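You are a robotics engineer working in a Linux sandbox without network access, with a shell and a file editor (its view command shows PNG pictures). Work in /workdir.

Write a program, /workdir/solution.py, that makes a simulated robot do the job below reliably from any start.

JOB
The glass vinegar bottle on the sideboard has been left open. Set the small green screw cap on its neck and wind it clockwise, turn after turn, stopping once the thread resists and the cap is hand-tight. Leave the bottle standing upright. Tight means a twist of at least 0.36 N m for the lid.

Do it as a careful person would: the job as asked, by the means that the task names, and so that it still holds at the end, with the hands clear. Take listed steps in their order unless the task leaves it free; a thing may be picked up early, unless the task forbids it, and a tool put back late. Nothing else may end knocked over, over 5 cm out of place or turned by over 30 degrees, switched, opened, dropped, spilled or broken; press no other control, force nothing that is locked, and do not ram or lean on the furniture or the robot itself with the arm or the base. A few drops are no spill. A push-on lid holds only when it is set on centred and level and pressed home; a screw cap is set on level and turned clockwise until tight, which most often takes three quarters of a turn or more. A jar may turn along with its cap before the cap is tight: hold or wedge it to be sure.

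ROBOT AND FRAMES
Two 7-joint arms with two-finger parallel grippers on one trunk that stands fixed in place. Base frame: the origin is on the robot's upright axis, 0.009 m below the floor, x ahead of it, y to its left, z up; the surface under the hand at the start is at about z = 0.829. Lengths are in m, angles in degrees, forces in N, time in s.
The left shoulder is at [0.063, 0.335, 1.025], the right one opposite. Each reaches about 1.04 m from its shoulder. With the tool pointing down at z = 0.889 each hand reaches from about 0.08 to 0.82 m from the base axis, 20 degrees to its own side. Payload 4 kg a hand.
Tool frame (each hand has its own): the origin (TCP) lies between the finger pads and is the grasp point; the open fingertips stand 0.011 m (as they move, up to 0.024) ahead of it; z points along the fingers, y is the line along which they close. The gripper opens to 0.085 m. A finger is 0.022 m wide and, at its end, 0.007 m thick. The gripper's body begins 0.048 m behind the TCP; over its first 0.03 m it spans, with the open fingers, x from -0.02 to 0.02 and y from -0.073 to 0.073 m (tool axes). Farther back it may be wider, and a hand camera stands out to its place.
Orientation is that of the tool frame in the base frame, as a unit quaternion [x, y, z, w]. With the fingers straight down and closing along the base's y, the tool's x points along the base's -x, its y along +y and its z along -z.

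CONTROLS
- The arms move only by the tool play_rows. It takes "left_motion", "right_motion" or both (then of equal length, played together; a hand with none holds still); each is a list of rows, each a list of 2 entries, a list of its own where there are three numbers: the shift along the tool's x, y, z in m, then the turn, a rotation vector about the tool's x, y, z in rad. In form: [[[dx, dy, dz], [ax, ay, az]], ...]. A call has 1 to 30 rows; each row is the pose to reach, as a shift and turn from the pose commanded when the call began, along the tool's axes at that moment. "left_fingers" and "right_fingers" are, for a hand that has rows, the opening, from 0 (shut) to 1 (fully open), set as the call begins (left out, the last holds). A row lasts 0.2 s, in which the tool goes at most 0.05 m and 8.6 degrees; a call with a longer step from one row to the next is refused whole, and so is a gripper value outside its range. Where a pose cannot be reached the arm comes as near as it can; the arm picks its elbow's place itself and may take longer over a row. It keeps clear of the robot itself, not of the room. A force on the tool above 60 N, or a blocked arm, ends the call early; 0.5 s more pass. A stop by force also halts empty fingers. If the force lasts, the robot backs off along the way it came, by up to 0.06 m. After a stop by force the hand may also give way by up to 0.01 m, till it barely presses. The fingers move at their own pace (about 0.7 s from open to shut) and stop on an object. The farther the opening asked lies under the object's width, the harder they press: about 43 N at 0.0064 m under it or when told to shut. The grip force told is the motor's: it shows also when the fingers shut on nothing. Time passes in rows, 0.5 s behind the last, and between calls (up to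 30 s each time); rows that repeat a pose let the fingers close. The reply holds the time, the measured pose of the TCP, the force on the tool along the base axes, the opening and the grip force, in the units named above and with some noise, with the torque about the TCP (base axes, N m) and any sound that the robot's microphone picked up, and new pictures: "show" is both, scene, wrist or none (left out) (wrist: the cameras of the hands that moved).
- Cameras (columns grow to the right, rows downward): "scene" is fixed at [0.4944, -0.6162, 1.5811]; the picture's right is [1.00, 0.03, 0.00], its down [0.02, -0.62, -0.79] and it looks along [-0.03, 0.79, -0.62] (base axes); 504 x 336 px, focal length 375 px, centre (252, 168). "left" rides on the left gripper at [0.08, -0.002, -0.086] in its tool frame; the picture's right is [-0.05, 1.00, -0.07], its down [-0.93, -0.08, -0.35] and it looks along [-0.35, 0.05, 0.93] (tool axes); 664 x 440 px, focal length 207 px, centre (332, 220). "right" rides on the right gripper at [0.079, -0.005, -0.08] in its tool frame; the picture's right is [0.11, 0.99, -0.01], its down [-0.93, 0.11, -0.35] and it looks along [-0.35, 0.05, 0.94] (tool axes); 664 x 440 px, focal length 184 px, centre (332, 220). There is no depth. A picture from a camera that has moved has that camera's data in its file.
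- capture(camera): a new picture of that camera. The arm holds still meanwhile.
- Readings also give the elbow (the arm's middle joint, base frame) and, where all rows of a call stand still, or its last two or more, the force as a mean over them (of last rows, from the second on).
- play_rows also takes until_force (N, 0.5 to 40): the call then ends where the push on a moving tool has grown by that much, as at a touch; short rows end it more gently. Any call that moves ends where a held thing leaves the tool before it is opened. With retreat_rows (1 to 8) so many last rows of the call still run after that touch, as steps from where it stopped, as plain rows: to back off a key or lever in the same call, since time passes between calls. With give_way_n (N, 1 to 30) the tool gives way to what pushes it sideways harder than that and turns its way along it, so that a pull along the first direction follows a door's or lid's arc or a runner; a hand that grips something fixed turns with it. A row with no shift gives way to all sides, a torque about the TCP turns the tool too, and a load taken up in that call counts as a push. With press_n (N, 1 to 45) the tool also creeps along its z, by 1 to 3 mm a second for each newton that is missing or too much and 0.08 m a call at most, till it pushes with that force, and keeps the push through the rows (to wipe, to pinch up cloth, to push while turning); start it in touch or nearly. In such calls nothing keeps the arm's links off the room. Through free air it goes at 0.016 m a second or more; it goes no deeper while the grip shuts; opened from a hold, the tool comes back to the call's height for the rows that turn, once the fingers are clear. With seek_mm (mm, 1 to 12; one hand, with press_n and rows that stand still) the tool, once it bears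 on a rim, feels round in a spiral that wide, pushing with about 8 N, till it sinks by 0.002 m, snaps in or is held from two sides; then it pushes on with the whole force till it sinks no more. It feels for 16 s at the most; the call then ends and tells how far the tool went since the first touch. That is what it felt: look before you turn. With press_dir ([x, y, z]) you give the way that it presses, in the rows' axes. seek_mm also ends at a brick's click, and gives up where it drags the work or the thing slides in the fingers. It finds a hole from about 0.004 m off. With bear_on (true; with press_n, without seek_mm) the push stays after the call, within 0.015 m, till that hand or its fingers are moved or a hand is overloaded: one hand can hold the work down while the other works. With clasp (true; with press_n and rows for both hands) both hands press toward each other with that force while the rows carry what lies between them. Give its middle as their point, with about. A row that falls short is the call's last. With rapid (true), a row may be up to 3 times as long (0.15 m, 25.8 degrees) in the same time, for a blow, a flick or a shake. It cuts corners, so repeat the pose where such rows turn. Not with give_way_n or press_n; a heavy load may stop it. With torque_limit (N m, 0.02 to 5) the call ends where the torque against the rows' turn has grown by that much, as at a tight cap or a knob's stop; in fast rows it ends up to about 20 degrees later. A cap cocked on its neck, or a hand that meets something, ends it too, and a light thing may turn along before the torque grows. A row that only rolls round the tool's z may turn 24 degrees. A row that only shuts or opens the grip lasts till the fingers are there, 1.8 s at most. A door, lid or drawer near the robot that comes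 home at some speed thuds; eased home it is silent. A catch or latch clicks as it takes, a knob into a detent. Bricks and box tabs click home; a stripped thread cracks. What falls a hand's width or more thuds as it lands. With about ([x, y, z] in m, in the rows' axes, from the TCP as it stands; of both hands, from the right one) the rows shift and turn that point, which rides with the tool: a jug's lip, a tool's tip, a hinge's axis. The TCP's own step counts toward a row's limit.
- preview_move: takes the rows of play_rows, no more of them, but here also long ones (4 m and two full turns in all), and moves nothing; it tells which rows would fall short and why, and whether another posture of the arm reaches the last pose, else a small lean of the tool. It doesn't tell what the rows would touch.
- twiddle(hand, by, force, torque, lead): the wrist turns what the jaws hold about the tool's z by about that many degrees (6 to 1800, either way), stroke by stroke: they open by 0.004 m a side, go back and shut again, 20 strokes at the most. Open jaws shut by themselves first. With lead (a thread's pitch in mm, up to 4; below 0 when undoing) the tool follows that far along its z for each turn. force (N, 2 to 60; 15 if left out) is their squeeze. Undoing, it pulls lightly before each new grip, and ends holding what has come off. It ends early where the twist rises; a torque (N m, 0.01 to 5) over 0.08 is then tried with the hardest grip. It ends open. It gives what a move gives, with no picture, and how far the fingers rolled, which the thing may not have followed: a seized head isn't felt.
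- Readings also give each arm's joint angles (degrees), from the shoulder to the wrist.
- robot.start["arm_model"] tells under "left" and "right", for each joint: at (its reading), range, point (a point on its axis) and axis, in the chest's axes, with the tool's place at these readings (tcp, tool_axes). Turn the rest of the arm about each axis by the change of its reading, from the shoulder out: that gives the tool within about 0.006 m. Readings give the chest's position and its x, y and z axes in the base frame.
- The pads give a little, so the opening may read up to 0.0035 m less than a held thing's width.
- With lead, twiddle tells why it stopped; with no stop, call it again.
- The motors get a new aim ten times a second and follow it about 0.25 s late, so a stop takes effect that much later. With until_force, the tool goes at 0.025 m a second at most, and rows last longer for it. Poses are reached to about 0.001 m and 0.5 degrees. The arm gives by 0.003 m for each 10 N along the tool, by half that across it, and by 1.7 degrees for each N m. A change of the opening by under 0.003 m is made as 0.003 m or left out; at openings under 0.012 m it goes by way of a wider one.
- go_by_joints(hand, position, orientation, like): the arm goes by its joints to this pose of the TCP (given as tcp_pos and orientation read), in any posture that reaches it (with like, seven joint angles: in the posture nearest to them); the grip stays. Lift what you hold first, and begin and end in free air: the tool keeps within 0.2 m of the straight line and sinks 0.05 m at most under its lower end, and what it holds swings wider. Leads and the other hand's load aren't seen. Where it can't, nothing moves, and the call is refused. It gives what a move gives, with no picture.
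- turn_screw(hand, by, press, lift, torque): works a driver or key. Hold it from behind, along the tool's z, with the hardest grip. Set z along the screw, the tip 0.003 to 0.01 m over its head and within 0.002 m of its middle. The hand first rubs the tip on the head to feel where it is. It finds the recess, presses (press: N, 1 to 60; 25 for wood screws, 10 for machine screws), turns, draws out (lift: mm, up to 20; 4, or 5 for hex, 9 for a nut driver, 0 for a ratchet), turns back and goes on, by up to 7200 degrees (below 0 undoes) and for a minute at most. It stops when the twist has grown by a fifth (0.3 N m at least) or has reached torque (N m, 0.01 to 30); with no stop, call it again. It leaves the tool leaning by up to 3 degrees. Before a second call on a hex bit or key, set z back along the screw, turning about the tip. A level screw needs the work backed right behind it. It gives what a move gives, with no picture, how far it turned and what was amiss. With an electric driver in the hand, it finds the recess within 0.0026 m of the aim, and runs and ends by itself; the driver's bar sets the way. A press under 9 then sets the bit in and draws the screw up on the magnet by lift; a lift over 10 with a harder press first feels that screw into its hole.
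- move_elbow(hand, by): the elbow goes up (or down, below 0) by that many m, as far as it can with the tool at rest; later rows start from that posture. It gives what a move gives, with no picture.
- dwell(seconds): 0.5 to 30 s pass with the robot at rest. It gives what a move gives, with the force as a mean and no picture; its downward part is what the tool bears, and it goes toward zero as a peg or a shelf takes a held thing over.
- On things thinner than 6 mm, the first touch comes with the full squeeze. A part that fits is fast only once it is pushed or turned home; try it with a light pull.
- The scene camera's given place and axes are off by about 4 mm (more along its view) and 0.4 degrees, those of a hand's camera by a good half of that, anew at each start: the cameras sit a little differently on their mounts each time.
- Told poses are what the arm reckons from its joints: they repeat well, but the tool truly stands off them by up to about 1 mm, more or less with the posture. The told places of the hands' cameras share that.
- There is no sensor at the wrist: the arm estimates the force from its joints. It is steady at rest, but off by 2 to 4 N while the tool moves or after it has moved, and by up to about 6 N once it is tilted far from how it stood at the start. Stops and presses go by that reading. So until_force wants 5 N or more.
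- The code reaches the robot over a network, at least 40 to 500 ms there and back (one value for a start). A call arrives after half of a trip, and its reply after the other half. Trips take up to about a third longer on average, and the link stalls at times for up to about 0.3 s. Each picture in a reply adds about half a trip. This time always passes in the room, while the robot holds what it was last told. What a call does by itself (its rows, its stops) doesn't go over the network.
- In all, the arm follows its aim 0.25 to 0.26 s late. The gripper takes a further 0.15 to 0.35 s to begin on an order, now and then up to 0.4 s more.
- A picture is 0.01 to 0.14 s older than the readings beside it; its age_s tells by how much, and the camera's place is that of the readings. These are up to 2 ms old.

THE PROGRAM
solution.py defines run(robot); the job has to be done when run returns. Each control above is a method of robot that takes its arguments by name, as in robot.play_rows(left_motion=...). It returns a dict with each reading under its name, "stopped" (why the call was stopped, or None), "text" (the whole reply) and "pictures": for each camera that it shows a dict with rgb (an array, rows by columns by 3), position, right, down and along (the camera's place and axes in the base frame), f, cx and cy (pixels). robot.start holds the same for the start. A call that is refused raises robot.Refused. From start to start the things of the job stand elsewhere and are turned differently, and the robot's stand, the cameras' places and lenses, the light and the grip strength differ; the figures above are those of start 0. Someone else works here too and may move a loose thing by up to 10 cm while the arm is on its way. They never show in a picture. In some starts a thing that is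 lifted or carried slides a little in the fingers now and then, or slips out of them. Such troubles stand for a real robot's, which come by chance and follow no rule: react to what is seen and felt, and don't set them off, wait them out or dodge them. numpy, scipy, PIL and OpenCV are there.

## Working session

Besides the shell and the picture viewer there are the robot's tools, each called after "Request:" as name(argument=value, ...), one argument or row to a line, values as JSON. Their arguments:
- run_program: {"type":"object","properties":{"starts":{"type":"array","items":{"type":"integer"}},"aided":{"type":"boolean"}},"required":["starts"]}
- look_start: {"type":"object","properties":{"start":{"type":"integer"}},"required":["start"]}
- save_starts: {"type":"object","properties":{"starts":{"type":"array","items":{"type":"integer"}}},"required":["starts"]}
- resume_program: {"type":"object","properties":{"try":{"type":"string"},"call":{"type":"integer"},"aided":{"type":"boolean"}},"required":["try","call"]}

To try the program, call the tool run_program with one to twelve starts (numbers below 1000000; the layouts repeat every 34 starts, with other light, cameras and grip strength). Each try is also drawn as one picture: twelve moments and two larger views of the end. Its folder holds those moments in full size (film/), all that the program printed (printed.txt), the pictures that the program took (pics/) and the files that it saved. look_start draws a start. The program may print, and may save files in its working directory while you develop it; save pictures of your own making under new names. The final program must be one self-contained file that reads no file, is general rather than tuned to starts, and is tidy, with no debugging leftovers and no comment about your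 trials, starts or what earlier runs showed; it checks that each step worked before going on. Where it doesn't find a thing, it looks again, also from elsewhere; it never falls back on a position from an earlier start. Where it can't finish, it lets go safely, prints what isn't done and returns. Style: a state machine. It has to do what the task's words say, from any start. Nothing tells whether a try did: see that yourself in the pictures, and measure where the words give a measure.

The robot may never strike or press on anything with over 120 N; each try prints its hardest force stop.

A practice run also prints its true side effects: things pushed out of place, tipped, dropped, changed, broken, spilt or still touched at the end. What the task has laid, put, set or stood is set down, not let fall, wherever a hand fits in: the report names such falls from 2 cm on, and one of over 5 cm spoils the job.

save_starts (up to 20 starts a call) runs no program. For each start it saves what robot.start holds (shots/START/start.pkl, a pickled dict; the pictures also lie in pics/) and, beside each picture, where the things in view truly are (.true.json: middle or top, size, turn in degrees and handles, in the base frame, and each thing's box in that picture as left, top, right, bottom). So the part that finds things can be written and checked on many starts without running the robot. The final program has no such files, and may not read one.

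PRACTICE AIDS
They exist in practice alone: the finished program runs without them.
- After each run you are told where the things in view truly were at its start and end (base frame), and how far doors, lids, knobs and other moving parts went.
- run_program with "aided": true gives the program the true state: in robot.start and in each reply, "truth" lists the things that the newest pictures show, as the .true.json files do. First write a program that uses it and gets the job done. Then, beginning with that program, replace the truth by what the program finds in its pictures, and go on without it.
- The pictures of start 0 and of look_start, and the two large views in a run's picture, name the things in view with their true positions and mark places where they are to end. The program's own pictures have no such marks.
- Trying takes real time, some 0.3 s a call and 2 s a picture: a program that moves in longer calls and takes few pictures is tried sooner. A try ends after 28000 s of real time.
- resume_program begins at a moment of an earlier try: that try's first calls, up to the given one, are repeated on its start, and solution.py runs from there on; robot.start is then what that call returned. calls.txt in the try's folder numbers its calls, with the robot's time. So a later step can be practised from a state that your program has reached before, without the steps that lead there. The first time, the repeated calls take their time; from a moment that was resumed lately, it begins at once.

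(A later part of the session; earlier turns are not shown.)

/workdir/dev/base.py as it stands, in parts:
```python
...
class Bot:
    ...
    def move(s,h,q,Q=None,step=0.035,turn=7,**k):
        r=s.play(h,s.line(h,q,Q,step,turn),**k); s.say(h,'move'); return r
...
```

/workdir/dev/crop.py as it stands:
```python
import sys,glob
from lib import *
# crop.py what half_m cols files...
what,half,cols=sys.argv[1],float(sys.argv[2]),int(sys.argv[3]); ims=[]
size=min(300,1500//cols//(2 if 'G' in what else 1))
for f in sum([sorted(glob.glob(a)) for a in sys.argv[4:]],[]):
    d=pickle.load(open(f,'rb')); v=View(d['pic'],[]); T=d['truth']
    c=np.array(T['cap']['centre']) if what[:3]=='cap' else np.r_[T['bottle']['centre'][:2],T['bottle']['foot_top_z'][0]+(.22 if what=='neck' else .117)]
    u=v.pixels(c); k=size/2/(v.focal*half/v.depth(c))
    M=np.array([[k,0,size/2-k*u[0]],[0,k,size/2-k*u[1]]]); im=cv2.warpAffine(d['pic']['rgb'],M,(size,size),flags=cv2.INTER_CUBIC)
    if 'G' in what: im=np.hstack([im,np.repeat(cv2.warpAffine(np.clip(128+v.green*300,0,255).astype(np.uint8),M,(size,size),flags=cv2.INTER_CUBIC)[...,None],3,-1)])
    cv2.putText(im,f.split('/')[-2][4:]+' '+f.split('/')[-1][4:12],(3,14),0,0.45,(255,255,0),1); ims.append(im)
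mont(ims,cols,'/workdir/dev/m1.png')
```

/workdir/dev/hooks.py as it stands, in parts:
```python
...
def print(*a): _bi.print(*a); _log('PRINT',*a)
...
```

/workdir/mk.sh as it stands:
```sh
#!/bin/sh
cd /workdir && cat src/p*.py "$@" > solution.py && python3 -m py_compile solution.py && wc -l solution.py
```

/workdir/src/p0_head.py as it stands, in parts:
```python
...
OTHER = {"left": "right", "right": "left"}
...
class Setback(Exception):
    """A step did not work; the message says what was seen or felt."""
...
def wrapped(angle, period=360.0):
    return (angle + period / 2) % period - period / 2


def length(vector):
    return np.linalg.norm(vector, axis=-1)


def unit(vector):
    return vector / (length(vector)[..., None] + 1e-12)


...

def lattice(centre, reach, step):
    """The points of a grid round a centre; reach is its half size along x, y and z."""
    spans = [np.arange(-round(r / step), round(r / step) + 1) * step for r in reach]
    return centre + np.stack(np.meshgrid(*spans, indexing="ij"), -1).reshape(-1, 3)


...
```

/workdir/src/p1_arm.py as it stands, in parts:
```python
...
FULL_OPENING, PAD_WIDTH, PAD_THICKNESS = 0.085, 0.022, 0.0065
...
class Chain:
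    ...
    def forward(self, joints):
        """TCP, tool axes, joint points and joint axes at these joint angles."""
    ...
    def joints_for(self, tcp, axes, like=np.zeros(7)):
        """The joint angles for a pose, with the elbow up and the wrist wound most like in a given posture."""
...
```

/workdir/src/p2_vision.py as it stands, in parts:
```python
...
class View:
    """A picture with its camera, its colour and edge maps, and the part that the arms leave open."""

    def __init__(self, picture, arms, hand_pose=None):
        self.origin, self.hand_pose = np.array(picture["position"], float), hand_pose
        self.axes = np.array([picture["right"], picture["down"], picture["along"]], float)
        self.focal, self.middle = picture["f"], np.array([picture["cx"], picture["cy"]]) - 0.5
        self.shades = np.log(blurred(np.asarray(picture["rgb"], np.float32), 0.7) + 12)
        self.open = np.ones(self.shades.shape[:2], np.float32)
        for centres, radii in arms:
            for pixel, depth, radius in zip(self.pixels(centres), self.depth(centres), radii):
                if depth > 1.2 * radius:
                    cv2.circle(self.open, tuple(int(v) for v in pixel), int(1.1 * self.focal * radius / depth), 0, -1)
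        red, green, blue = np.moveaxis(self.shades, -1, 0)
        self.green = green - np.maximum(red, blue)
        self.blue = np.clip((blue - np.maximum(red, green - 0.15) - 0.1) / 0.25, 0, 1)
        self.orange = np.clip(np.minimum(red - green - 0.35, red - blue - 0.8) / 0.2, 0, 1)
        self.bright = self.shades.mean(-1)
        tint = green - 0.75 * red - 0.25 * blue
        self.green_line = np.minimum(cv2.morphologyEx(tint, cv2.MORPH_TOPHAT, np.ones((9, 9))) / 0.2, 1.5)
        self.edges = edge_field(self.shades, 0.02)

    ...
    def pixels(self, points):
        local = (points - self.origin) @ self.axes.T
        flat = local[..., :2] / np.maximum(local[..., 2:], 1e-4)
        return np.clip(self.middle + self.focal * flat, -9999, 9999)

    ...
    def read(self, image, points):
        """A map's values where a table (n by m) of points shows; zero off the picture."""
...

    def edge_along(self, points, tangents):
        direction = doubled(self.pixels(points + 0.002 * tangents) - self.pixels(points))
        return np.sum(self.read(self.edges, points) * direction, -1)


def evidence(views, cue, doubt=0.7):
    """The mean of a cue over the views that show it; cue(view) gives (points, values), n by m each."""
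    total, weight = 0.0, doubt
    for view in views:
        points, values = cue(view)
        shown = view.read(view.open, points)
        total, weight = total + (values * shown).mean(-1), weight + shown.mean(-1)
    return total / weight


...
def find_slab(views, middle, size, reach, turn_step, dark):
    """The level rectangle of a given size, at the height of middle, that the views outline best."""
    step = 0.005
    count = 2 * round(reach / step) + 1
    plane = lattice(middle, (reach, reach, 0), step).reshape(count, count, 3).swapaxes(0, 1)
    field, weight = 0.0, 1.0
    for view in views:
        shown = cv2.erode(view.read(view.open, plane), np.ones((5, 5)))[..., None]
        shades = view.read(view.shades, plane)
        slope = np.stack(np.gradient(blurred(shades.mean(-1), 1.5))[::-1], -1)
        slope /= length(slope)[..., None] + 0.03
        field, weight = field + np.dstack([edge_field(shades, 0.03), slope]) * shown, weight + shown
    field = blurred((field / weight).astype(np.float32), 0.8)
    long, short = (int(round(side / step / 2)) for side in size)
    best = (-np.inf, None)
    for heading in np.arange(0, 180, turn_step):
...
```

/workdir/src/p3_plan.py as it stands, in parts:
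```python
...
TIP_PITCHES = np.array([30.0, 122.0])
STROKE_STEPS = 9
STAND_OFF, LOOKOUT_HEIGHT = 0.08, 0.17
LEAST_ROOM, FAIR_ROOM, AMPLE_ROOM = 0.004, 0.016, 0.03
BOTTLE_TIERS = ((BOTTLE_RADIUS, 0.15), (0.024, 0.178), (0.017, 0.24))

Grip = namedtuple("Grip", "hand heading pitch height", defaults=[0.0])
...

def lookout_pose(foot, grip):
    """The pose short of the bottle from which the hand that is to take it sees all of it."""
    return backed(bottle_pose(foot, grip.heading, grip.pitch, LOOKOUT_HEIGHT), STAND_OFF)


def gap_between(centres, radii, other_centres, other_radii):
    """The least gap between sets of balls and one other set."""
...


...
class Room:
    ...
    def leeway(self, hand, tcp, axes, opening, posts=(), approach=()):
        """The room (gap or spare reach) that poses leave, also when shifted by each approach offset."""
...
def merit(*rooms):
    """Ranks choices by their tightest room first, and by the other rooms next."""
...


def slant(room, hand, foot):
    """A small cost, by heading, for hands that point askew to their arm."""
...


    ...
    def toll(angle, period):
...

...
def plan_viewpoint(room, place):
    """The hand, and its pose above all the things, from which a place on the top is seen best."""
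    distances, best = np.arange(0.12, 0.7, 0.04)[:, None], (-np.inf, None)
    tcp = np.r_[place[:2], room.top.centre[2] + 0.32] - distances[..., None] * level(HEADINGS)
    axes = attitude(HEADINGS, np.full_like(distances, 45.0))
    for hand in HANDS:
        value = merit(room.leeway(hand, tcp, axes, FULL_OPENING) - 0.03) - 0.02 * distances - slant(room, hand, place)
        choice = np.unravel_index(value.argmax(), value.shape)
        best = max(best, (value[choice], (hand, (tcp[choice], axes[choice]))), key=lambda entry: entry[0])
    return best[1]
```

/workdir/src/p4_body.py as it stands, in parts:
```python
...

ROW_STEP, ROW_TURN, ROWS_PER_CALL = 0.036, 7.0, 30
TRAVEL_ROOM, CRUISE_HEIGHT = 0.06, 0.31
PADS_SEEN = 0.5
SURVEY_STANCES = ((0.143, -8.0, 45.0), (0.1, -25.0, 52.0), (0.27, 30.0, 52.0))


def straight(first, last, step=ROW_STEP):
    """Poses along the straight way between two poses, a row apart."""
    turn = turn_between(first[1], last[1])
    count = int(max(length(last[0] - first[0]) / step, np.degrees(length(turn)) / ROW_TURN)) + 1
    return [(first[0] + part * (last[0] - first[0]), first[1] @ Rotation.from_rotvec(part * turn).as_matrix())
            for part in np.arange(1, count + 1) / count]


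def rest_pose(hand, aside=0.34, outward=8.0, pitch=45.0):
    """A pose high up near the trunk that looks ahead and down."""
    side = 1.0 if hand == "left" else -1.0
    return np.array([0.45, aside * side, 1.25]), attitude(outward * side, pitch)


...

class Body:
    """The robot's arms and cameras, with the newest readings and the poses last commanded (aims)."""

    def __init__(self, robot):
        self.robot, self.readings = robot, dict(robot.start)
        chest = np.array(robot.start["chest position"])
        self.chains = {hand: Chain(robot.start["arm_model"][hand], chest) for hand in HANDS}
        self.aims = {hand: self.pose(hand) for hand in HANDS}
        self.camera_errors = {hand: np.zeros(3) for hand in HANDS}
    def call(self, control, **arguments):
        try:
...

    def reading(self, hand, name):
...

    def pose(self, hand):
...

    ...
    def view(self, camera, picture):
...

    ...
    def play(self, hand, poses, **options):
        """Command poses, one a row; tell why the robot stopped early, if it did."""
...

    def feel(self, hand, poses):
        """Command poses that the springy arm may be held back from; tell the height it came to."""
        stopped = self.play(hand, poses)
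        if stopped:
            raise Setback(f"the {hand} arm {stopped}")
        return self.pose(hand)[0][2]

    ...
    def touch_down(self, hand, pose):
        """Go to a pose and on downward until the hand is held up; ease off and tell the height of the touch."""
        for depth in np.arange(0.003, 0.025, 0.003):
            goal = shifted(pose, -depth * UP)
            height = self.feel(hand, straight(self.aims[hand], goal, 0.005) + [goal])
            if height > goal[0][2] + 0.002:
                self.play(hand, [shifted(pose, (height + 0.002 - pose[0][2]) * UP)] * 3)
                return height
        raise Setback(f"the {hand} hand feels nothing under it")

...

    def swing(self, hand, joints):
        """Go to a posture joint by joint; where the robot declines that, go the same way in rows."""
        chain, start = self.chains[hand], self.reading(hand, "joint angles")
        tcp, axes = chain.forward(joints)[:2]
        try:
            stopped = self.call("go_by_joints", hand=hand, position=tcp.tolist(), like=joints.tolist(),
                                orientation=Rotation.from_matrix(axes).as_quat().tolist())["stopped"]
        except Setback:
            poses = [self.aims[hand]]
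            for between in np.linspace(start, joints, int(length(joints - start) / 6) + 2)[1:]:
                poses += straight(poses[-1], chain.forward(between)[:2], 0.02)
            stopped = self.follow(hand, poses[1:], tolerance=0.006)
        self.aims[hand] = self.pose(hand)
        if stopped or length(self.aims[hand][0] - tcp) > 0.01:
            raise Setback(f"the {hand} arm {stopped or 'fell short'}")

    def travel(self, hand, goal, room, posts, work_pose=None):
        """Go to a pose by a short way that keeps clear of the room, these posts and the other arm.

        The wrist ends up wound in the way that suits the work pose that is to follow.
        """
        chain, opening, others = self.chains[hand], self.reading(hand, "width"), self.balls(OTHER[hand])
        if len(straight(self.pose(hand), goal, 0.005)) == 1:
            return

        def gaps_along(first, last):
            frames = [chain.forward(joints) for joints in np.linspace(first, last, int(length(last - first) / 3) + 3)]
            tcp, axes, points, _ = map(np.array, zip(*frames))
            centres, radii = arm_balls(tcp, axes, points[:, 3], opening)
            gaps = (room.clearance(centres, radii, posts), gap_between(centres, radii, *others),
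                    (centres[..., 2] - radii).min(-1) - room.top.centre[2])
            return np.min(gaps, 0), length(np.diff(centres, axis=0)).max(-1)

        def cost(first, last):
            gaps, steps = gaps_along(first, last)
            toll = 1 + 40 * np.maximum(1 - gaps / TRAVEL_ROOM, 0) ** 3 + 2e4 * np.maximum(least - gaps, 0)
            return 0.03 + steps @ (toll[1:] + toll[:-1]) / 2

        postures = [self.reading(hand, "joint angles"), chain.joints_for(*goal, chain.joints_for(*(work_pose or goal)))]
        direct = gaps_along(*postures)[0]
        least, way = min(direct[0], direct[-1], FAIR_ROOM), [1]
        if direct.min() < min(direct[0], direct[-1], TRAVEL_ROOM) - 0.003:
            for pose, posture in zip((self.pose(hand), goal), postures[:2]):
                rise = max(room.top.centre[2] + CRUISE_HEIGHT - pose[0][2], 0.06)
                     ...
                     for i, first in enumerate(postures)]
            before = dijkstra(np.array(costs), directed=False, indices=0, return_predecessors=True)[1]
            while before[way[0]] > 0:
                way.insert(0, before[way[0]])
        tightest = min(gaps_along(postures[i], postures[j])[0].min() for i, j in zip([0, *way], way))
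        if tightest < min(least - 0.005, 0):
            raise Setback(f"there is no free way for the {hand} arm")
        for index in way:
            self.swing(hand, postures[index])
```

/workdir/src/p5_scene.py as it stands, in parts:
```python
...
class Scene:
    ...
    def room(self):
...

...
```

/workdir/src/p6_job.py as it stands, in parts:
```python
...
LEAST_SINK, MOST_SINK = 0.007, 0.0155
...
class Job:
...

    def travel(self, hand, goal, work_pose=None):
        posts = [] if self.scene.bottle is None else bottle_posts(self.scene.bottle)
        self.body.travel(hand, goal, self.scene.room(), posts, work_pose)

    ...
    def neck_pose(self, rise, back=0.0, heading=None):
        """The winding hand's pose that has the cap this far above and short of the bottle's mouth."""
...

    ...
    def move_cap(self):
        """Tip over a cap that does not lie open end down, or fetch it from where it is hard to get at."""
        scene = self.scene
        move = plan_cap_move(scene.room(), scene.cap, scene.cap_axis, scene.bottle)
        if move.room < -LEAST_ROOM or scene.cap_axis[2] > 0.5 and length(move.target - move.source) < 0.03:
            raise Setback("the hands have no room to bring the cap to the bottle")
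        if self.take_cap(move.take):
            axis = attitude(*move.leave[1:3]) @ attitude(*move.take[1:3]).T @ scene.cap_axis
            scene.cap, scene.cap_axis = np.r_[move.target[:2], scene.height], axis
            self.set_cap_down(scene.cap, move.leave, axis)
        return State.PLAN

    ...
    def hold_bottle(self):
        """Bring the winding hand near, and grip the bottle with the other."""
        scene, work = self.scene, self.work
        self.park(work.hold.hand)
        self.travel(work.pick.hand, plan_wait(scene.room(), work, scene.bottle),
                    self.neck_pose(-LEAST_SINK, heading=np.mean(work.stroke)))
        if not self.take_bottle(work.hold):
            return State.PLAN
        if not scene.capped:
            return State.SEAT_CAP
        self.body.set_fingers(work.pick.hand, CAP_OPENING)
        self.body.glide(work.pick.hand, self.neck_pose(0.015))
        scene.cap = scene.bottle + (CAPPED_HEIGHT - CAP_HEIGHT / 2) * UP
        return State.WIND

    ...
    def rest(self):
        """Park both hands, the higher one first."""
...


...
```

```bash
cd /workdir && dev/lg 020_start106 'STATE put_cap_back' 62 | grep -v -e fit_cap -e locate -e slab -e find_cap -e snap -e cpu | sed 's/ w [0-9.]* / /'; echo; dev/lg 020_start102 'STATE hold_bottle' 12 3; grep 'cap_move\|find_cap n[0-9][0-9]*\| plan ' runs/020_start102/log.txt | tail -4 | cut -c1-200; cd dev; python3 crop.py capG 0.05 3 '../runs/020_start10[26]/snap*seat*' '../runs/020_start104/snap*seat*' '../runs/020_start104/snap*wind*'
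```

```text
STATE put_cap_back #51
  #52 t119 R 0  [0.4087,0.4281,1.1283] hd 60.2 p 20.3 F [0.0,0.1,-1.4] elb 18 sp 142 [65,38,-5,75,108,10,-108] like [68,38,0,76,114,8,-116]
  #53 t125 R 0  [0.4497,-0.3404,1.2498] hd -7.9 p 44.9 F [-0.4,1.6,1.2] elb 4 sp 24 [6,-19,0,101,12,55,-17]
   REFUSED go_by_joints was refused: it found no way there; nothing moved
  #55 t133 L 30  [0.6485,0.3438,1.1991] hd 25.3 p 21.7 F [1.0,-3.8,8.5] elb 1 sp 128 [19,2,18,113,-60,-6,11]
  #56 t139 L 28  [0.4057,0.4373,1.0067] hd 70.0 p 55.3 F [0.8,1.5,2.6] elb 2 sp 86 [24,5,13,121,-139,-56,75]
  #57 t141 L 0  [0.4268,0.4939,0.8832] hd 70.0 p 54.8 F [1.5,0.8,1.8] elb 5 sp 36 [1,22,1,130,-111,-35,49]
  #58 t142 L 2  [0.4262,0.4947,0.874] hd 69.9 p 55.3 F [1.5,1.4,1.6] elb 4 sp 34 [1,24,1,130,-110,-34,47]
  #59 t144 L 7  [0.4272,0.494,0.8452] hd 69.9 p 55.3 F [0.7,0.2,1.9] elb 3 sp 26 [3,28,3,132,-101,-32,37]
  #60 t145 L 2  [0.427,0.494,0.8436] hd 70.1 p 55.0 F [0.3,-0.4,7.3] elb 3 sp 25 [3,29,3,132,-100,-32,35]
  #61 t146 L 2  [0.427,0.494,0.8436] hd 70.1 p 55.0 F [0.0,-1.3,11.9] elb 3 sp 25 [3,29,4,132,-100,-32,35]
  #62 t148 L 3  [0.4272,0.494,0.8455] hd 70.1 p 55.3 F [1.0,0.7,2.4] elb 3 sp 27 [3,28,3,132,-101,-32,37]
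  > touch_down 0.8436 (4.1 under)
  #63 t148 L 1  [0.427,0.494,0.8445] hd 70.1 p 55.3 F [1.3,0.5,2.7] elb 3 sp 26 [3,28,3,132,-101,-32,36]
  #64 t150 L 1 {'left': 0.59} [0.4271,0.494,0.8445] hd 70.1 p 55.3 F [1.3,0.6,2.8] elb 3 sp 26 [3,28,3,132,-101,-31,36]
  #65 t152 L 6  [0.4269,0.4937,0.8901] hd 69.9 p 55.2 F [2.2,0.6,2.7] elb 5 sp 39 [0,21,0,129,-114,-36,52]
STATE survey #65
STATE rest #65
  #66 t154 L 0  [0.4059,0.437,1.0086] hd 70.1 p 55.2 F [0.5,0.9,1.5] elb 6 sp 87 [10,5,-2,120,-138,-57,74]
  #67 t162 L 0  [0.4499,0.3401,1.2497] hd 8.1 p 45.0 F [2.7,-1.0,3.3] elb 1 sp 24 [4,-19,-1,101,11,55,-16]
  #69 t164 L 1 {'left': 1.0} [0.45,0.34,1.2496] hd 8.1 p 45.0 F [2.7,-1.0,3.4] elb 1 sp 24 [4,-19,-1,101,11,55,-16]
  #70 t166 L 0  [0.45,0.0997,1.25] hd -24.9 p 51.9 F [2.6,-2.1,3.5] elb 3 sp 93 [32,-6,-2,87,6,62,-10]
  #72 t168 L 0  [0.4493,0.3405,1.2506] hd 7.9 p 45.0 F [1.7,-2.2,4.0] elb 2 sp 23 [6,-19,0,100,12,55,-17]
  > camera_error [0.4,-0.1,-0.5] 0.83
  #74 t169 R 1 {'right': 1.0} [0.45,-0.34,1.2498] hd -7.9 p 44.9 F [0.2,1.2,0.5] elb 3 sp 24 [6,-19,0,101,12,55,-17]
  #75 t171 R 0  [0.4502,-0.0988,1.2496] hd 25.1 p 52.2 F [-1.1,1.5,-0.1] elb 4 sp 92 [32,-6,-2,87,6,62,-10]
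  #77 t173 R 0  [0.4502,-0.3398,1.2499] hd -7.9 p 45.1 F [-1.3,1.1,0.0] elb 3 sp 25 [6,-19,0,100,12,55,-17]
  > camera_error [-0.2,0.5,0.5] 0.78
   REFUSED go_by_joints was refused: it found no way there; nothing moved
  #80 t182 R 30  [0.4653,0.1231,1.2337] hd 44.5 p 45.3 F [0.4,0.9,-1.2] elb 31 sp 119 [33,12,-22,76,14,49,-13]
  #81 t185 R 13  [0.3309,0.3066,1.1983] hd 65.0 p 44.1 F [0.4,-1.1,-2.8] elb 54 sp 117 [51,24,-27,68,22,46,-16]
   REFUSED go_by_joints was refused: it found no way there; nothing moved
  #83 t187 R 9  [0.3534,0.3439,1.1978] hd 63.1 p 36.6 F [-1.4,-2.1,-1.3] elb 47 sp 123 [55,26,-22,70,27,34,-22]
   TEXT stopped in row 7 (left hand): the force on the tool passed its limit at 75 N (the readings are from after the stop) (hand on the other arm)
PRINT SURVEY: the right arm stopped in row 7 (left hand): the force on the tool passed its limit at 75 N (the readings are from after the stop) (hand on the other arm)
STATE clear_hands #83
STATE survey #83
STATE rest #83
   REFUSED go_by_joints was refused: it found no way there; nothing moved
  #85 t189 L 5  [0.4656,0.3513,1.255] hd 5.5 p 46.2 F [3.9,0.2,4.0] elb 36 sp 42 [10,-17,9,98,4,55,-8]
   TEXT None ['stops so far: 1,the hardest at 75 N']
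PRINT SURVEY: the left arm fell short by 20 mm
STATE clear_hands #85
STATE survey #85
STATE rest #85

STATE hold_bottle #134
  #135 t263 L 0  [0.5021,-0.1429,1.0188] hd -45.0 p 55.0 w 31.3 F [-1.6,-0.5,-1.2] elb 9 sp 155 [46,26,-2,88,4,31,-6]
  #136 t264 L 0  [0.5441,-0.0837,1.0388] hd -41.4 p 55.9 w 0.0 F [0.4,3.1,0.2] elb 6 sp 147 [40,24,0,88,0,34,1] like [-2,10,0,83,-21,58,39]
   TEXT stopped (left hand): the held thing left the tool
  cpu 0.3
PRINT HOLD_BOTTLE: the left arm stopped (left hand): the held thing left the tool
STATE clear_hands #136
  #137 t266 L 1 {'left': 0.59} [0.538,-0.0901,1.0368] hd -41.8 p 56.0 w 50.5 F [-2.5,0.5,-1.8] elb 7 sp 147 [41,24,0,88,0,34,1]
  #138 t268 L 6  [0.5319,-0.0964,1.0794] hd -42.3 p 56.2 w 50.5 F [-1.9,0.9,-2.0] elb 7 sp 132 [41,22,-1,82,0,42,1]
  #139 t269 L 2  [0.5385,-0.0902,1.0823] hd -42.0 p 56.0 w 50.5 F [-3.0,-0.3,-1.6] elb 6 sp 132 [41,22,0,82,0,42,1]
  cpu 0.0
STATE survey #139
  > find_cap n7 [0.395, 0.1062, 0.8384] score 0.37 err [-1.0, 3.2, -6.6]
STATE plan #235
  > plan State.MOVE_CAP room -7 pick L60/30/0 hold R30/20/75 stroke 15..-30
  > plan_cap_move room -7 L60/30/0 [0.395, 0.106, 0.829] -> L-90/30/0 [0.548, -0.1, 0.829]
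```

View /workdir/dev/m1.png

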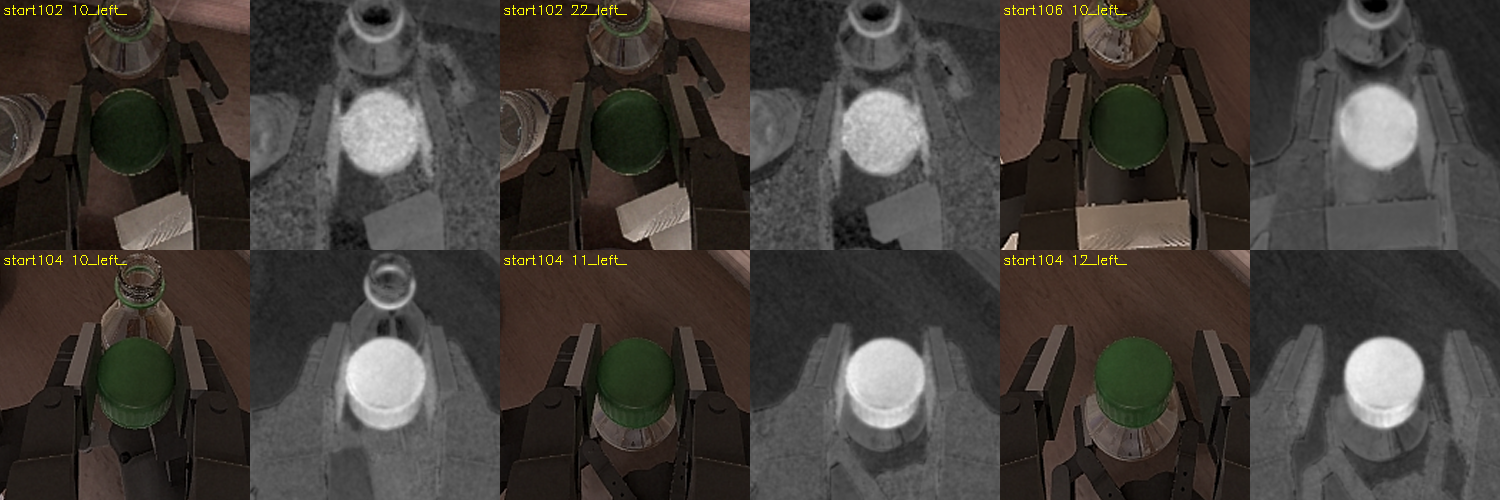

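```bash
cd /workdir && cat > dev/ed.py <<'E'
def sub(path, old, new, count=1):
    path='/workdir/'+(path if '/' in path else [p for p in __import__('glob').glob('src/'+path+'*',root_dir='/workdir')][0])
    s=open(path).read(); assert old in s, (path, old); open(path,'w').write(s.replace(old,new,count))
E
PYTHONPATH=dev python3 - <<'E'
from ed import sub
sub('p2','''        self.open = np.ones(self.shades.shape[:2], np.float32)
        for centres, radii in arms:
            for pixel, depth, radius in zip(self.pixels(centres), self.depth(centres), radii):
                if depth > 1.2 * radius:
                    cv2.circle(self.open, tuple(int(v) for v in pixel), int(1.1 * self.focal * radius / depth), 0, -1)
''','''        self.free_depth = np.full(self.shades.shape[:2], 3.0, np.float32)
        balls = [ball for centres, radii in arms for ball in zip(self.depth(centres), radii, self.pixels(centres))]
        for depth, radius, pixel in sorted(balls, key=lambda ball: -ball[0]):
            if depth > 1.2 * radius:
                cv2.circle(self.free_depth, pixel.astype(int).tolist(), int(1.1 * self.focal * radius / depth), depth, -1)
''')
sub('p2','and the part that the arms leave open."""','and how deep it sees before an arm is in the way."""')
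sub('p2','''    def edge_along(''','''    def shows(self, points):
        depth = self.depth(points)
        return ((0 < depth) & (depth < self.read(self.free_depth, points))).astype(np.float32)

    def edge_along(''')
sub('p2','shown = view.read(view.open, points)','shown = view.shows(points)')
sub('p2','cv2.erode(view.read(view.open, plane),','cv2.erode(view.shows(plane),')

s=open('src/p4_body.py').read(); i=s.index('def rest_pose'); j=s.index('class Body'); blk=s[i:j]
sub('p4',blk,''); sub('p3','def lookout_pose(',blk+'def lookout_pose(')
line='SURVEY_STANCES = ((0.143, -8.0, 45.0), (0.1, -25.0, 52.0), (0.27, 30.0, 52.0))\n'
sub('p4',line,''); sub('p3','STROKE_STEPS = 9\n','STROKE_STEPS = 9\n'+line)
sub('p3','''        value = merit(room.leeway(hand, tcp, axes, FULL_OPENING) - 0.03) - 0.02 * distances - slant(room, hand, place)
''','''        parked = room.balls(OTHER[hand], *rest_pose(OTHER[hand]), FULL_OPENING)
        rooms = room.leeway(hand, tcp, axes, FULL_OPENING), gap_between(*room.balls(hand, tcp, axes, FULL_OPENING), *parked)
        value = merit(np.minimum(*rooms) - 0.03) - 0.02 * distances - slant(room, hand, place)
''')
s=open('src/p1_arm.py').read().rstrip('\n')+'''

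    def joints_before(self, poses, like):
        """The joint angles for the first pose, if possible like the given ones, from which the wrist can go on to the rest."""
        way = [poses[0]] + [pose for first, last in zip(poses, poses[1:]) for pose in straight(first, last, 0.05, 15.0)]
        postures = np.array([self.joints_for(*pose) for pose in way])
        rolls = np.unwrap(postures[:, [4, 6]] - postures[0, [4, 6]], period=180, axis=0)
        flipped = wrapped(postures[0] * (1, 1, 1, 1, 1, -1, 1) + (0, 0, 0, 0, 180, 0, 180))

        def cost(joints):
            return np.abs(joints - like)[4:] @ (1, 3, 1) + 25 * max(np.abs(joints[[4, 6]] + rolls).max() - 145, 0)
        return min(postures[0], flipped, key=cost)


'''
open('src/p1_arm.py','w').write(s)
s=open('src/p4_body.py').read(); i=s.index('def straight'); j=s.index('class Body'); blk=s[i:j]
sub('p4',blk,'')
blk=blk.replace('step=ROW_STEP','step=0.036, angle=7.0').replace('ROW_TURN','angle').replace(', a row apart',', at most a step and an angle apart')
sub('p0','def lattice(',blk+'def lattice(')
sub('p4','ROW_STEP, ROW_TURN, ROWS_PER_CALL = 0.036, 7.0, 30','ROWS_PER_CALL = 30')
sub('p4','''    def feel(self, hand, poses):''','''    def feel(self, hand, poses, **options):''')
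sub('p4','''        stopped = self.play(hand, poses)
''','''        stopped = self.play(hand, poses, **options)
''')
sub('p4','''np.arange(0.003, 0.025, 0.003)''','''np.arange(0.002, 0.027, 0.002)''')
sub('p4','''height > goal[0][2] + 0.002:''','''height > goal[0][2] + 0.0016:''')
s=open('src/p4_body.py').read(); i=s.index('    def swing('); j=s.index('    def travel(')
sub('p4',s[i:j],'''    def swing(self, hand, joints, seems_free=False):
        """Go to a posture joint by joint. A way that the robot declines but that seems free is felt along slowly."""
        chain, start = self.chains[hand], self.reading(hand, "joint angles")
        tcp, axes = chain.forward(joints)[:2]
        try:
            stopped = self.call("go_by_joints", hand=hand, position=tcp.tolist(), like=joints.tolist(),
                                orientation=Rotation.from_matrix(axes).as_quat().tolist())["stopped"]
        except Setback:
            if not seems_free:
                raise
            poses = [self.aims[hand]]
            for between in np.linspace(start, joints, int(length(joints - start) / 6) + 2)[1:]:
                poses += straight(poses[-1], chain.forward(between)[:2], 0.02)
            stopped = self.play(hand, poses[1:], until_force=15)
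        self.aims[hand] = self.pose(hand)
        if stopped or length(self.aims[hand][0] - tcp) > 0.01:
            raise Setback(f"the {hand} arm {stopped or 'fell short'}")

''')
sub('p4','''posts, work_pose=None):''','''posts, work_poses=()):''')
sub('p4','suits the work pose that is to follow','suits the work poses that are to follow')
sub('p4','''            return np.min(gaps, 0), length(np.diff(centres, axis=0)).max(-1)
''','''            return np.min(gaps, 0), centres, tcp
''')
sub('p4','''            gaps, steps = gaps_along(first, last)
''','''            gaps, centres, tcp = gaps_along(first, last)
''')
sub('p4','''            return 0.03 + steps @ (toll[1:] + toll[:-1]) / 2

        postures = [self.reading(hand, "joint angles"), chain.joints_for(*goal, chain.joints_for(*(work_pose or goal)))]
        direct = gaps_along(*postures)[0]
        least, way = min(direct[0], direct[-1], FAIR_ROOM), [1]
        if direct.min() < min(direct[0], direct[-1], TRAVEL_ROOM) - 0.003:
''','''            return 0.03 + strays(tcp) + length(np.diff(centres, axis=0)).max(-1) @ (toll[1:] + toll[:-1]) / 2

        def strays(tcp):
            aside = length(np.cross(tcp - tcp[0], unit(tcp[-1] - tcp[0])))
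            return aside.max() > 0.18 or tcp[:, 2].min() < tcp[[0, -1], 2].min() - 0.04

        now = self.reading(hand, "joint angles")
        postures = [now, chain.joints_before([goal, *work_poses], now)]
        direct, _, tcp = gaps_along(*postures)
        least, way = min(direct[0], max(direct[-1], -MOST_OVERLAP), FAIR_ROOM), [1]
        if strays(tcp) or direct.min() < min(direct[0], direct[-1], TRAVEL_ROOM) - 0.003:
''')
sub('p4','''            self.swing(hand, postures[index])''','''            self.swing(hand, postures[index], seems_free=True)''')
sub('p3','LEAST_ROOM, FAIR_ROOM, AMPLE_ROOM = 0.004, 0.016, 0.03\n','LEAST_ROOM, FAIR_ROOM, AMPLE_ROOM = 0.004, 0.016, 0.03\nMOST_OVERLAP = 0.012  # the balls and posts are drawn about this much too large\n')
sub('p6','''    def travel(self, hand, goal, work_pose=None):''','''    def travel(self, hand, goal, *work_poses):''')
sub('p6','posts, work_pose)','posts, work_poses)')
sub('p6','''self.neck_pose(-LEAST_SINK, heading=np.mean(work.stroke)))''','''*(self.neck_pose(-LEAST_SINK, heading=heading) for heading in work.stroke))''')
sub('p6','if move.room < -LEAST_ROOM or','if move.room < -MOST_OVERLAP or')
E
./mk.sh dev/hooks.py; cat > dev/sm <<'E'
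#!/usr/bin/env python3
import sys,glob,re
for d in sorted(glob.glob('/workdir/runs/'+sys.argv[1]+'*'),key=lambda d:int(d.split('start')[1])):
    L=open(d+'/log.txt').read(); n=int(d.split('start')[1])
    st=' '.join(''.join(w[0] for w in s.split('_')) if '_' in s else s[:4] for s in re.findall(r'STATE (\w+)',L) if s not in('rest','plan'))
    seat=[len(re.findall(r'\n  #',b.split('STATE')[0])) for b in L.split('STATE seat_cap')[1:]]
    F=max(sum(float(x)**2 for x in f.split(','))**.5 for f in re.findall(r' F \[([^]]*)\]',L))
    S=re.findall(r'> stroke (\[.*\])',L)
    print(n,'L%d'%(n%34),st,'seat',seat,'ref',L.count('REFUSED'),'F%.0f'%F,'elb',max(map(int,re.findall(r'elb (\d+)',L))),S[-1] if S else '')
E
chmod +x dev/sm
```

```text
1618 solution.py
```

Request:
run_program(
  starts=[102,106,108,110,111,112,113,114],
  aided=true,
)

```text
start 102: the program ran to its end; ended at 305 s after 194 calls; force stops 0; side effects: none; picture: runs/021_start102/film.png
truly, at the start (base frame, m): condiment bottle middle [0.708, 0.193, 0.946], turned 53.0 degrees; lid middle [0.608, 0.289, 1.039], turned 95.0 degrees; small spray bottle trigger middle [0.521, 0.447, 1.01], turned to -0.0 degrees (shut 0.0, open 20.0); cereal bowl middle [0.432, 0.165, 0.863], turned 131.0 degrees; small spray bottle middle [0.515, 0.417, 0.942], turned -100.0 degrees; water bottle middle [0.608, 0.289, 0.936], turned 95.0 degrees; lid middle [0.539, -0.19, 0.838], turned 90.0 degrees
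truly, at the end (base frame, m): condiment bottle middle [0.709, 0.193, 0.946], turned 51.0 degrees; lid middle [0.608, 0.289, 1.039], turned 95.0 degrees; small spray bottle middle [0.515, 0.417, 0.942], turned -100.0 degrees; lid middle [0.709, 0.193, 1.057], turned -107.0 degrees; water bottle middle [0.608, 0.289, 0.936], turned 95.0 degrees; box lid middle [0.535, -0.547, 0.936], turned -48.0 degrees; cereal bowl middle [0.432, 0.165, 0.863], turned 131.0 degrees; shoe box middle [0.535, -0.547, 0.89], turned -48.0 degrees
truly, parts that move: small spray bottle trigger turns from 0 (shut) to 20 (open) degrees: -0 at the start, -0 to -0 on the way, -0 at the end
PICK_CAP: the left arm stopped in row 4 (left hand): the held thing left the tool; the commanded pose is now the measured one
The cap is wound on by 263 degrees, to a twist of 0.62 N m.

start 106: the program ran to its end; ended at 10 s after 26 calls; force stops 0; side effects: none; picture: runs/021_start106/film.png
truly, at the start (base frame, m): condiment bottle middle [0.497, 0.58, 0.934], turned 166.0 degrees; box lid middle [0.504, 0.2, 0.924], turned -64.0 degrees; shoe box middle [0.504, 0.2, 0.878], turned -64.0 degrees; lid middle [0.508, 0.496, 0.826], turned 91.0 degrees
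truly, at the end (base frame, m): condiment bottle middle [0.497, 0.58, 0.934], turned 166.0 degrees; box lid middle [0.504, 0.2, 0.924], turned -64.0 degrees; shoe box middle [0.504, 0.2, 0.878], turned -64.0 degrees; lid middle [0.508, 0.496, 0.826], turned 91.0 degrees
SURVEY: go_by_joints was refused: it found no way there; nothing moved
SURVEY: go_by_joints was refused: it found no way there; nothing moved
SURVEY: go_by_joints was refused: it found no way there; nothing moved
SURVEY: go_by_joints was refused: it found no way there; nothing moved
SURVEY: go_by_joints was refused: it found no way there; nothing moved
SURVEY: go_by_joints was refused: it found no way there; nothing moved
SURVEY: go_by_joints was refused: it found no way there; nothing moved
SURVEY: go_by_joints was refused: it found no way there; nothing moved
SURVEY: go_by_joints was refused: it found no way there; nothing moved
Not done: the cap is not on the bottle.

start 108: the program ran to its end; ended at 250 s after 173 calls; force stops 0; side effects: none; picture: runs/021_start108/film.png
truly, at the start (base frame, m): condiment bottle middle [0.57, 0.177, 0.929], turned 109.0 degrees; lid middle [0.501, 0.324, 1.023], turned 134.0 degrees; small spray bottle trigger middle [0.421, 0.473, 0.993], turned to -0.0 degrees (shut 0.0, open 20.0); water bottle middle [0.501, 0.324, 0.919], turned 134.0 degrees; cereal bowl middle [0.369, 0.245, 0.847], turned 139.0 degrees; small spray bottle middle [0.402, 0.448, 0.925], turned -128.0 degrees; lid middle [0.503, -0.166, 0.822], turned 96.0 degrees
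truly, at the end (base frame, m): condiment bottle middle [0.571, 0.177, 0.929], turned 109.0 degrees; lid middle [0.501, 0.324, 1.023], turned 134.0 degrees; lid middle [0.571, 0.177, 1.04], turned -110.0 degrees; small spray bottle trigger middle [0.421, 0.473, 0.993], turned to -0.0 degrees (shut 0.0, open 20.0); water bottle middle [0.501, 0.324, 0.919], turned 134.0 degrees; small spray bottle middle [0.402, 0.448, 0.925], turned -128.0 degrees; box lid middle [0.558, -0.506, 0.92], turned -70.0 degrees; cereal bowl middle [0.369, 0.245, 0.847], turned 139.0 degrees; shoe box middle [0.558, -0.506, 0.873], turned -70.0 degrees
truly, parts that move: small spray bottle trigger turns from 0 (shut) to 20 (open) degrees: -0 at the start, -0 to -0 on the way, -0 at the end; top sideboard drawer slides from 0 (shut) to 308 (open) mm: 0 at the start, 0 to 0 on the way, 0 at the end
The cap is wound on by 285 degrees, to a twist of 0.72 N m.

start 110: the program ran to its end; ended at 312 s after 172 calls; force stops 0; side effects: none; picture: runs/021_start110/film.png
truly, at the start (base frame, m): condiment bottle middle [0.559, 0.191, 0.944], turned -1.0 degrees; lid middle [0.525, 0.297, 1.038], turned 70.0 degrees; cereal bowl middle [0.377, 0.159, 0.862], turned 109.0 degrees; water bottle middle [0.525, 0.297, 0.934], turned 70.0 degrees; small spray bottle trigger middle [0.452, 0.442, 1.008], turned to -0.0 degrees (shut 0.0, open 20.0); small spray bottle middle [0.445, 0.413, 0.94], turned -103.0 degrees; lid middle [0.539, -0.197, 0.837], turned 97.0 degrees
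truly, at the end (base frame, m): condiment bottle middle [0.56, 0.191, 0.944], turned -4.0 degrees; lid middle [0.525, 0.297, 1.038], turned 70.0 degrees; lid middle [0.56, 0.191, 1.055], turned -114.0 degrees; small spray bottle middle [0.445, 0.413, 0.94], turned -103.0 degrees; water bottle middle [0.525, 0.297, 0.934], turned 70.0 degrees; box lid middle [0.634, -0.559, 0.935], turned -76.0 degrees; cereal bowl middle [0.377, 0.159, 0.862], turned 109.0 degrees
truly, parts that move: small spray bottle trigger turns from 0 (shut) to 20 (open) degrees: -0 at the start, -0 to -0 on the way, -0 at the end
The cap is wound on by 285 degrees, to a twist of 0.76 N m.

start 111: the program ran to its end; ended at 286 s after 170 calls; force stops 0; side effects: none; picture: runs/021_start111/film.png
truly, at the start (base frame, m): condiment bottle middle [0.896, 0.045, 0.936], turned 133.0 degrees; box lid middle [0.569, -0.291, 0.926], turned -106.0 degrees; shoe box middle [0.569, -0.291, 0.88], turned -106.0 degrees
truly, at the end (base frame, m): condiment bottle middle [0.895, 0.046, 0.936], turned 132.0 degrees; box lid middle [0.569, -0.291, 0.926], turned -106.0 degrees; shoe box middle [0.569, -0.291, 0.88], turned -106.0 degrees
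truly, parts that move: top sideboard drawer slides from 0 (shut) to 308 (open) mm: 0 at the start, 0 to 0 on the way, 0 at the end
The cap is wound on by 290 degrees, to a twist of 0.65 N m.

start 112: the program ran to its end; ended at 794 s after 467 calls; force stops 0; side effects: none; picture: runs/021_start112/film.png
truly, at the start (base frame, m): condiment bottle middle [0.872, 0.149, 0.937], turned 5.0 degrees; box lid middle [0.506, -0.274, 0.928], turned -135.0 degrees; shoe box middle [0.506, -0.274, 0.881], turned -135.0 degrees
truly, at the end (base frame, m): condiment bottle middle [0.872, 0.149, 0.937], turned 5.0 degrees; box lid middle [0.506, -0.274, 0.928], turned -135.0 degrees; shoe box middle [0.506, -0.274, 0.881], turned -135.0 degrees
truly, parts that move: top sideboard drawer slides from 0 (shut) to 308 (open) mm: 0 at the start, 0 to 0 on the way, 0 at the end
SEAT_CAP: the cap is not to be seen upright between the fingers
SEAT_CAP: the cap is not to be seen upright between the fingers
SEAT_CAP: the cap is not to be seen upright between the fingers
SEAT_CAP: the cap is not to be seen upright between the fingers
SEAT_CAP: the cap is not to be seen upright between the fingers
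SEAT_CAP: the cap is not to be seen upright between the fingers
SEAT_CAP: the cap is not to be seen upright between the fingers
SEAT_CAP: the cap is not to be seen upright between the fingers
SEAT_CAP: the cap is not to be seen upright between the fingers
Not done: the cap is not on the bottle.

start 113: the program ran to its end; ended at 17 s after 26 calls; force stops 0; side effects: none; picture: runs/021_start113/film.png
truly, at the start (base frame, m): condiment bottle middle [0.744, 0.616, 0.932], turned 112.0 degrees; box lid middle [0.526, 0.111, 0.923], turned -97.0 degrees; lid middle [0.573, 0.467, 0.825], turned 85.0 degrees; shoe box middle [0.526, 0.111, 0.876], turned -97.0 degrees
truly, at the end (base frame, m): condiment bottle middle [0.744, 0.616, 0.932], turned 112.0 degrees; box lid middle [0.526, 0.111, 0.923], turned -97.0 degrees; lid middle [0.573, 0.467, 0.825], turned 85.0 degrees; shoe box middle [0.526, 0.111, 0.876], turned -97.0 degrees
SURVEY: go_by_joints was refused: it found no way there; nothing moved
SURVEY: go_by_joints was refused: it found no way there; nothing moved
SURVEY: go_by_joints was refused: it found no way there; nothing moved
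SURVEY: go_by_joints was refused: it found no way there; nothing moved
SURVEY: go_by_joints was refused: it found no way there; nothing moved
SURVEY: go_by_joints was refused: it found no way there; nothing moved
SURVEY: go_by_joints was refused: it found no way there; nothing moved
SURVEY: go_by_joints was refused: it found no way there; nothing moved
SURVEY: go_by_joints was refused: it found no way there; nothing moved
Not done: the cap is not on the bottle.

start 114: the program ran to its end; ended at 756 s after 410 calls; force stops 0; side effects: none; picture: runs/021_start114/film.png
truly, at the start (base frame, m): condiment bottle middle [0.975, 0.092, 0.929], turned -122.0 degrees; box lid middle [0.561, -0.203, 0.92], turned -113.0 degrees; shoe box middle [0.561, -0.203, 0.873], turned -113.0 degrees
truly, at the end (base frame, m): condiment bottle middle [0.951, 0.102, 0.929], turned -121.0 degrees; box lid middle [0.561, -0.203, 0.92], turned -113.0 degrees; shoe box middle [0.561, -0.203, 0.873], turned -113.0 degrees
truly, parts that move: top sideboard drawer slides from 0 (shut) to 308 (open) mm: 0 at the start, 0 to 0 on the way, 0 at the end; small spray bottle trigger turns from 0 (shut) to 20 (open) degrees: -0 at the start, -0 to -0 on the way, -0 at the end; middle sideboard drawer slides from 0 (shut) to 308 (open) mm: 0 at the start, 0 to 0 on the way, 0 at the end
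MOVE_BOTTLE: the left arm stopped in row 2 (left hand): the arm was blocked; the commanded pose is now the measured one
MOVE_BOTTLE: the left arm stopped in row 4 (left hand): the arm was blocked; the commanded pose is now the measured one
RETURN_BOTTLE: the left arm stopped in row 2 (left hand): the arm was blocked; the commanded pose is now the measured one
RETURN_BOTTLE: the left arm stopped in row 2 (left hand): the arm was blocked; the commanded pose is now the measured one
RETURN_BOTTLE: the left arm stopped in row 2 (left hand): the arm was blocked; the commanded pose is now the measured one
RETURN_BOTTLE: the left arm stopped in row 2 (left hand): the arm was blocked; the commanded pose is now the measured one
RETURN_BOTTLE: the left arm stopped in row 2 (left hand): the arm was blocked; the commanded pose is now the measured one
RETURN_BOTTLE: the left arm stopped in row 2 (left hand): the arm was blocked; the commanded pose is now the measured one
RETURN_BOTTLE: the left arm stopped in row 2 (left hand): the arm was blocked; the commanded pose is now the measured one
The cap is wound on by 288 degrees, to a twist of 0.62 N m.
Not done: the capped bottle has not been seen standing upright at the end.
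Not done: the bottle is not back in its place.
```

```bash
cd /workdir && dev/sm 021
```

```text
102 L0 surv pc ch surv pc hb sc wind lg rb chec seat [18] ref 0 F8 elb 62 [0.0, 0.09, 0.52, 0.61, 0.62]
106 L4 surv ch surv ch surv ch surv ch surv ch surv ch surv ch surv ch surv ch surv seat [] ref 9 F0 elb 6 
108 L6 surv pc hb sc wind lg rb chec seat [16] ref 0 F9 elb 98 [0.0, 0.72]
110 L8 surv pc hb sc wind lg rb chec seat [17] ref 0 F8 elb 60 [0.0, 0.76]
111 L9 surv pc hb sc wind lg rb chec seat [14] ref 0 F7 elb 151 [0.0, 0.58, 0.62, 0.65]
112 L10 surv pc hb sc ch pcb surv pc hb sc ch pcb surv pc mc pc hb sc ch pcb surv pc hb sc ch pcb surv pc hb sc ch pcb surv pc hb sc ch pcb surv pc hb sc ch pcb surv pc hb sc ch pcb surv pc hb sc ch pcb surv seat [2, 2, 2, 2, 2, 2, 2, 2, 2] ref 0 F6 elb 46 
113 L11 surv ch surv ch surv ch surv ch surv ch surv ch surv ch surv ch surv ch surv seat [] ref 9 F0 elb 15 
114 L12 surv mb ch surv mb ch surv pc hb sc wind lg rb ch surv rb ch surv rb ch surv rb ch surv rb ch surv rb ch surv rb ch surv seat [14] ref 0 F8 elb 153 [0.0, 0.58, 0.62]
```

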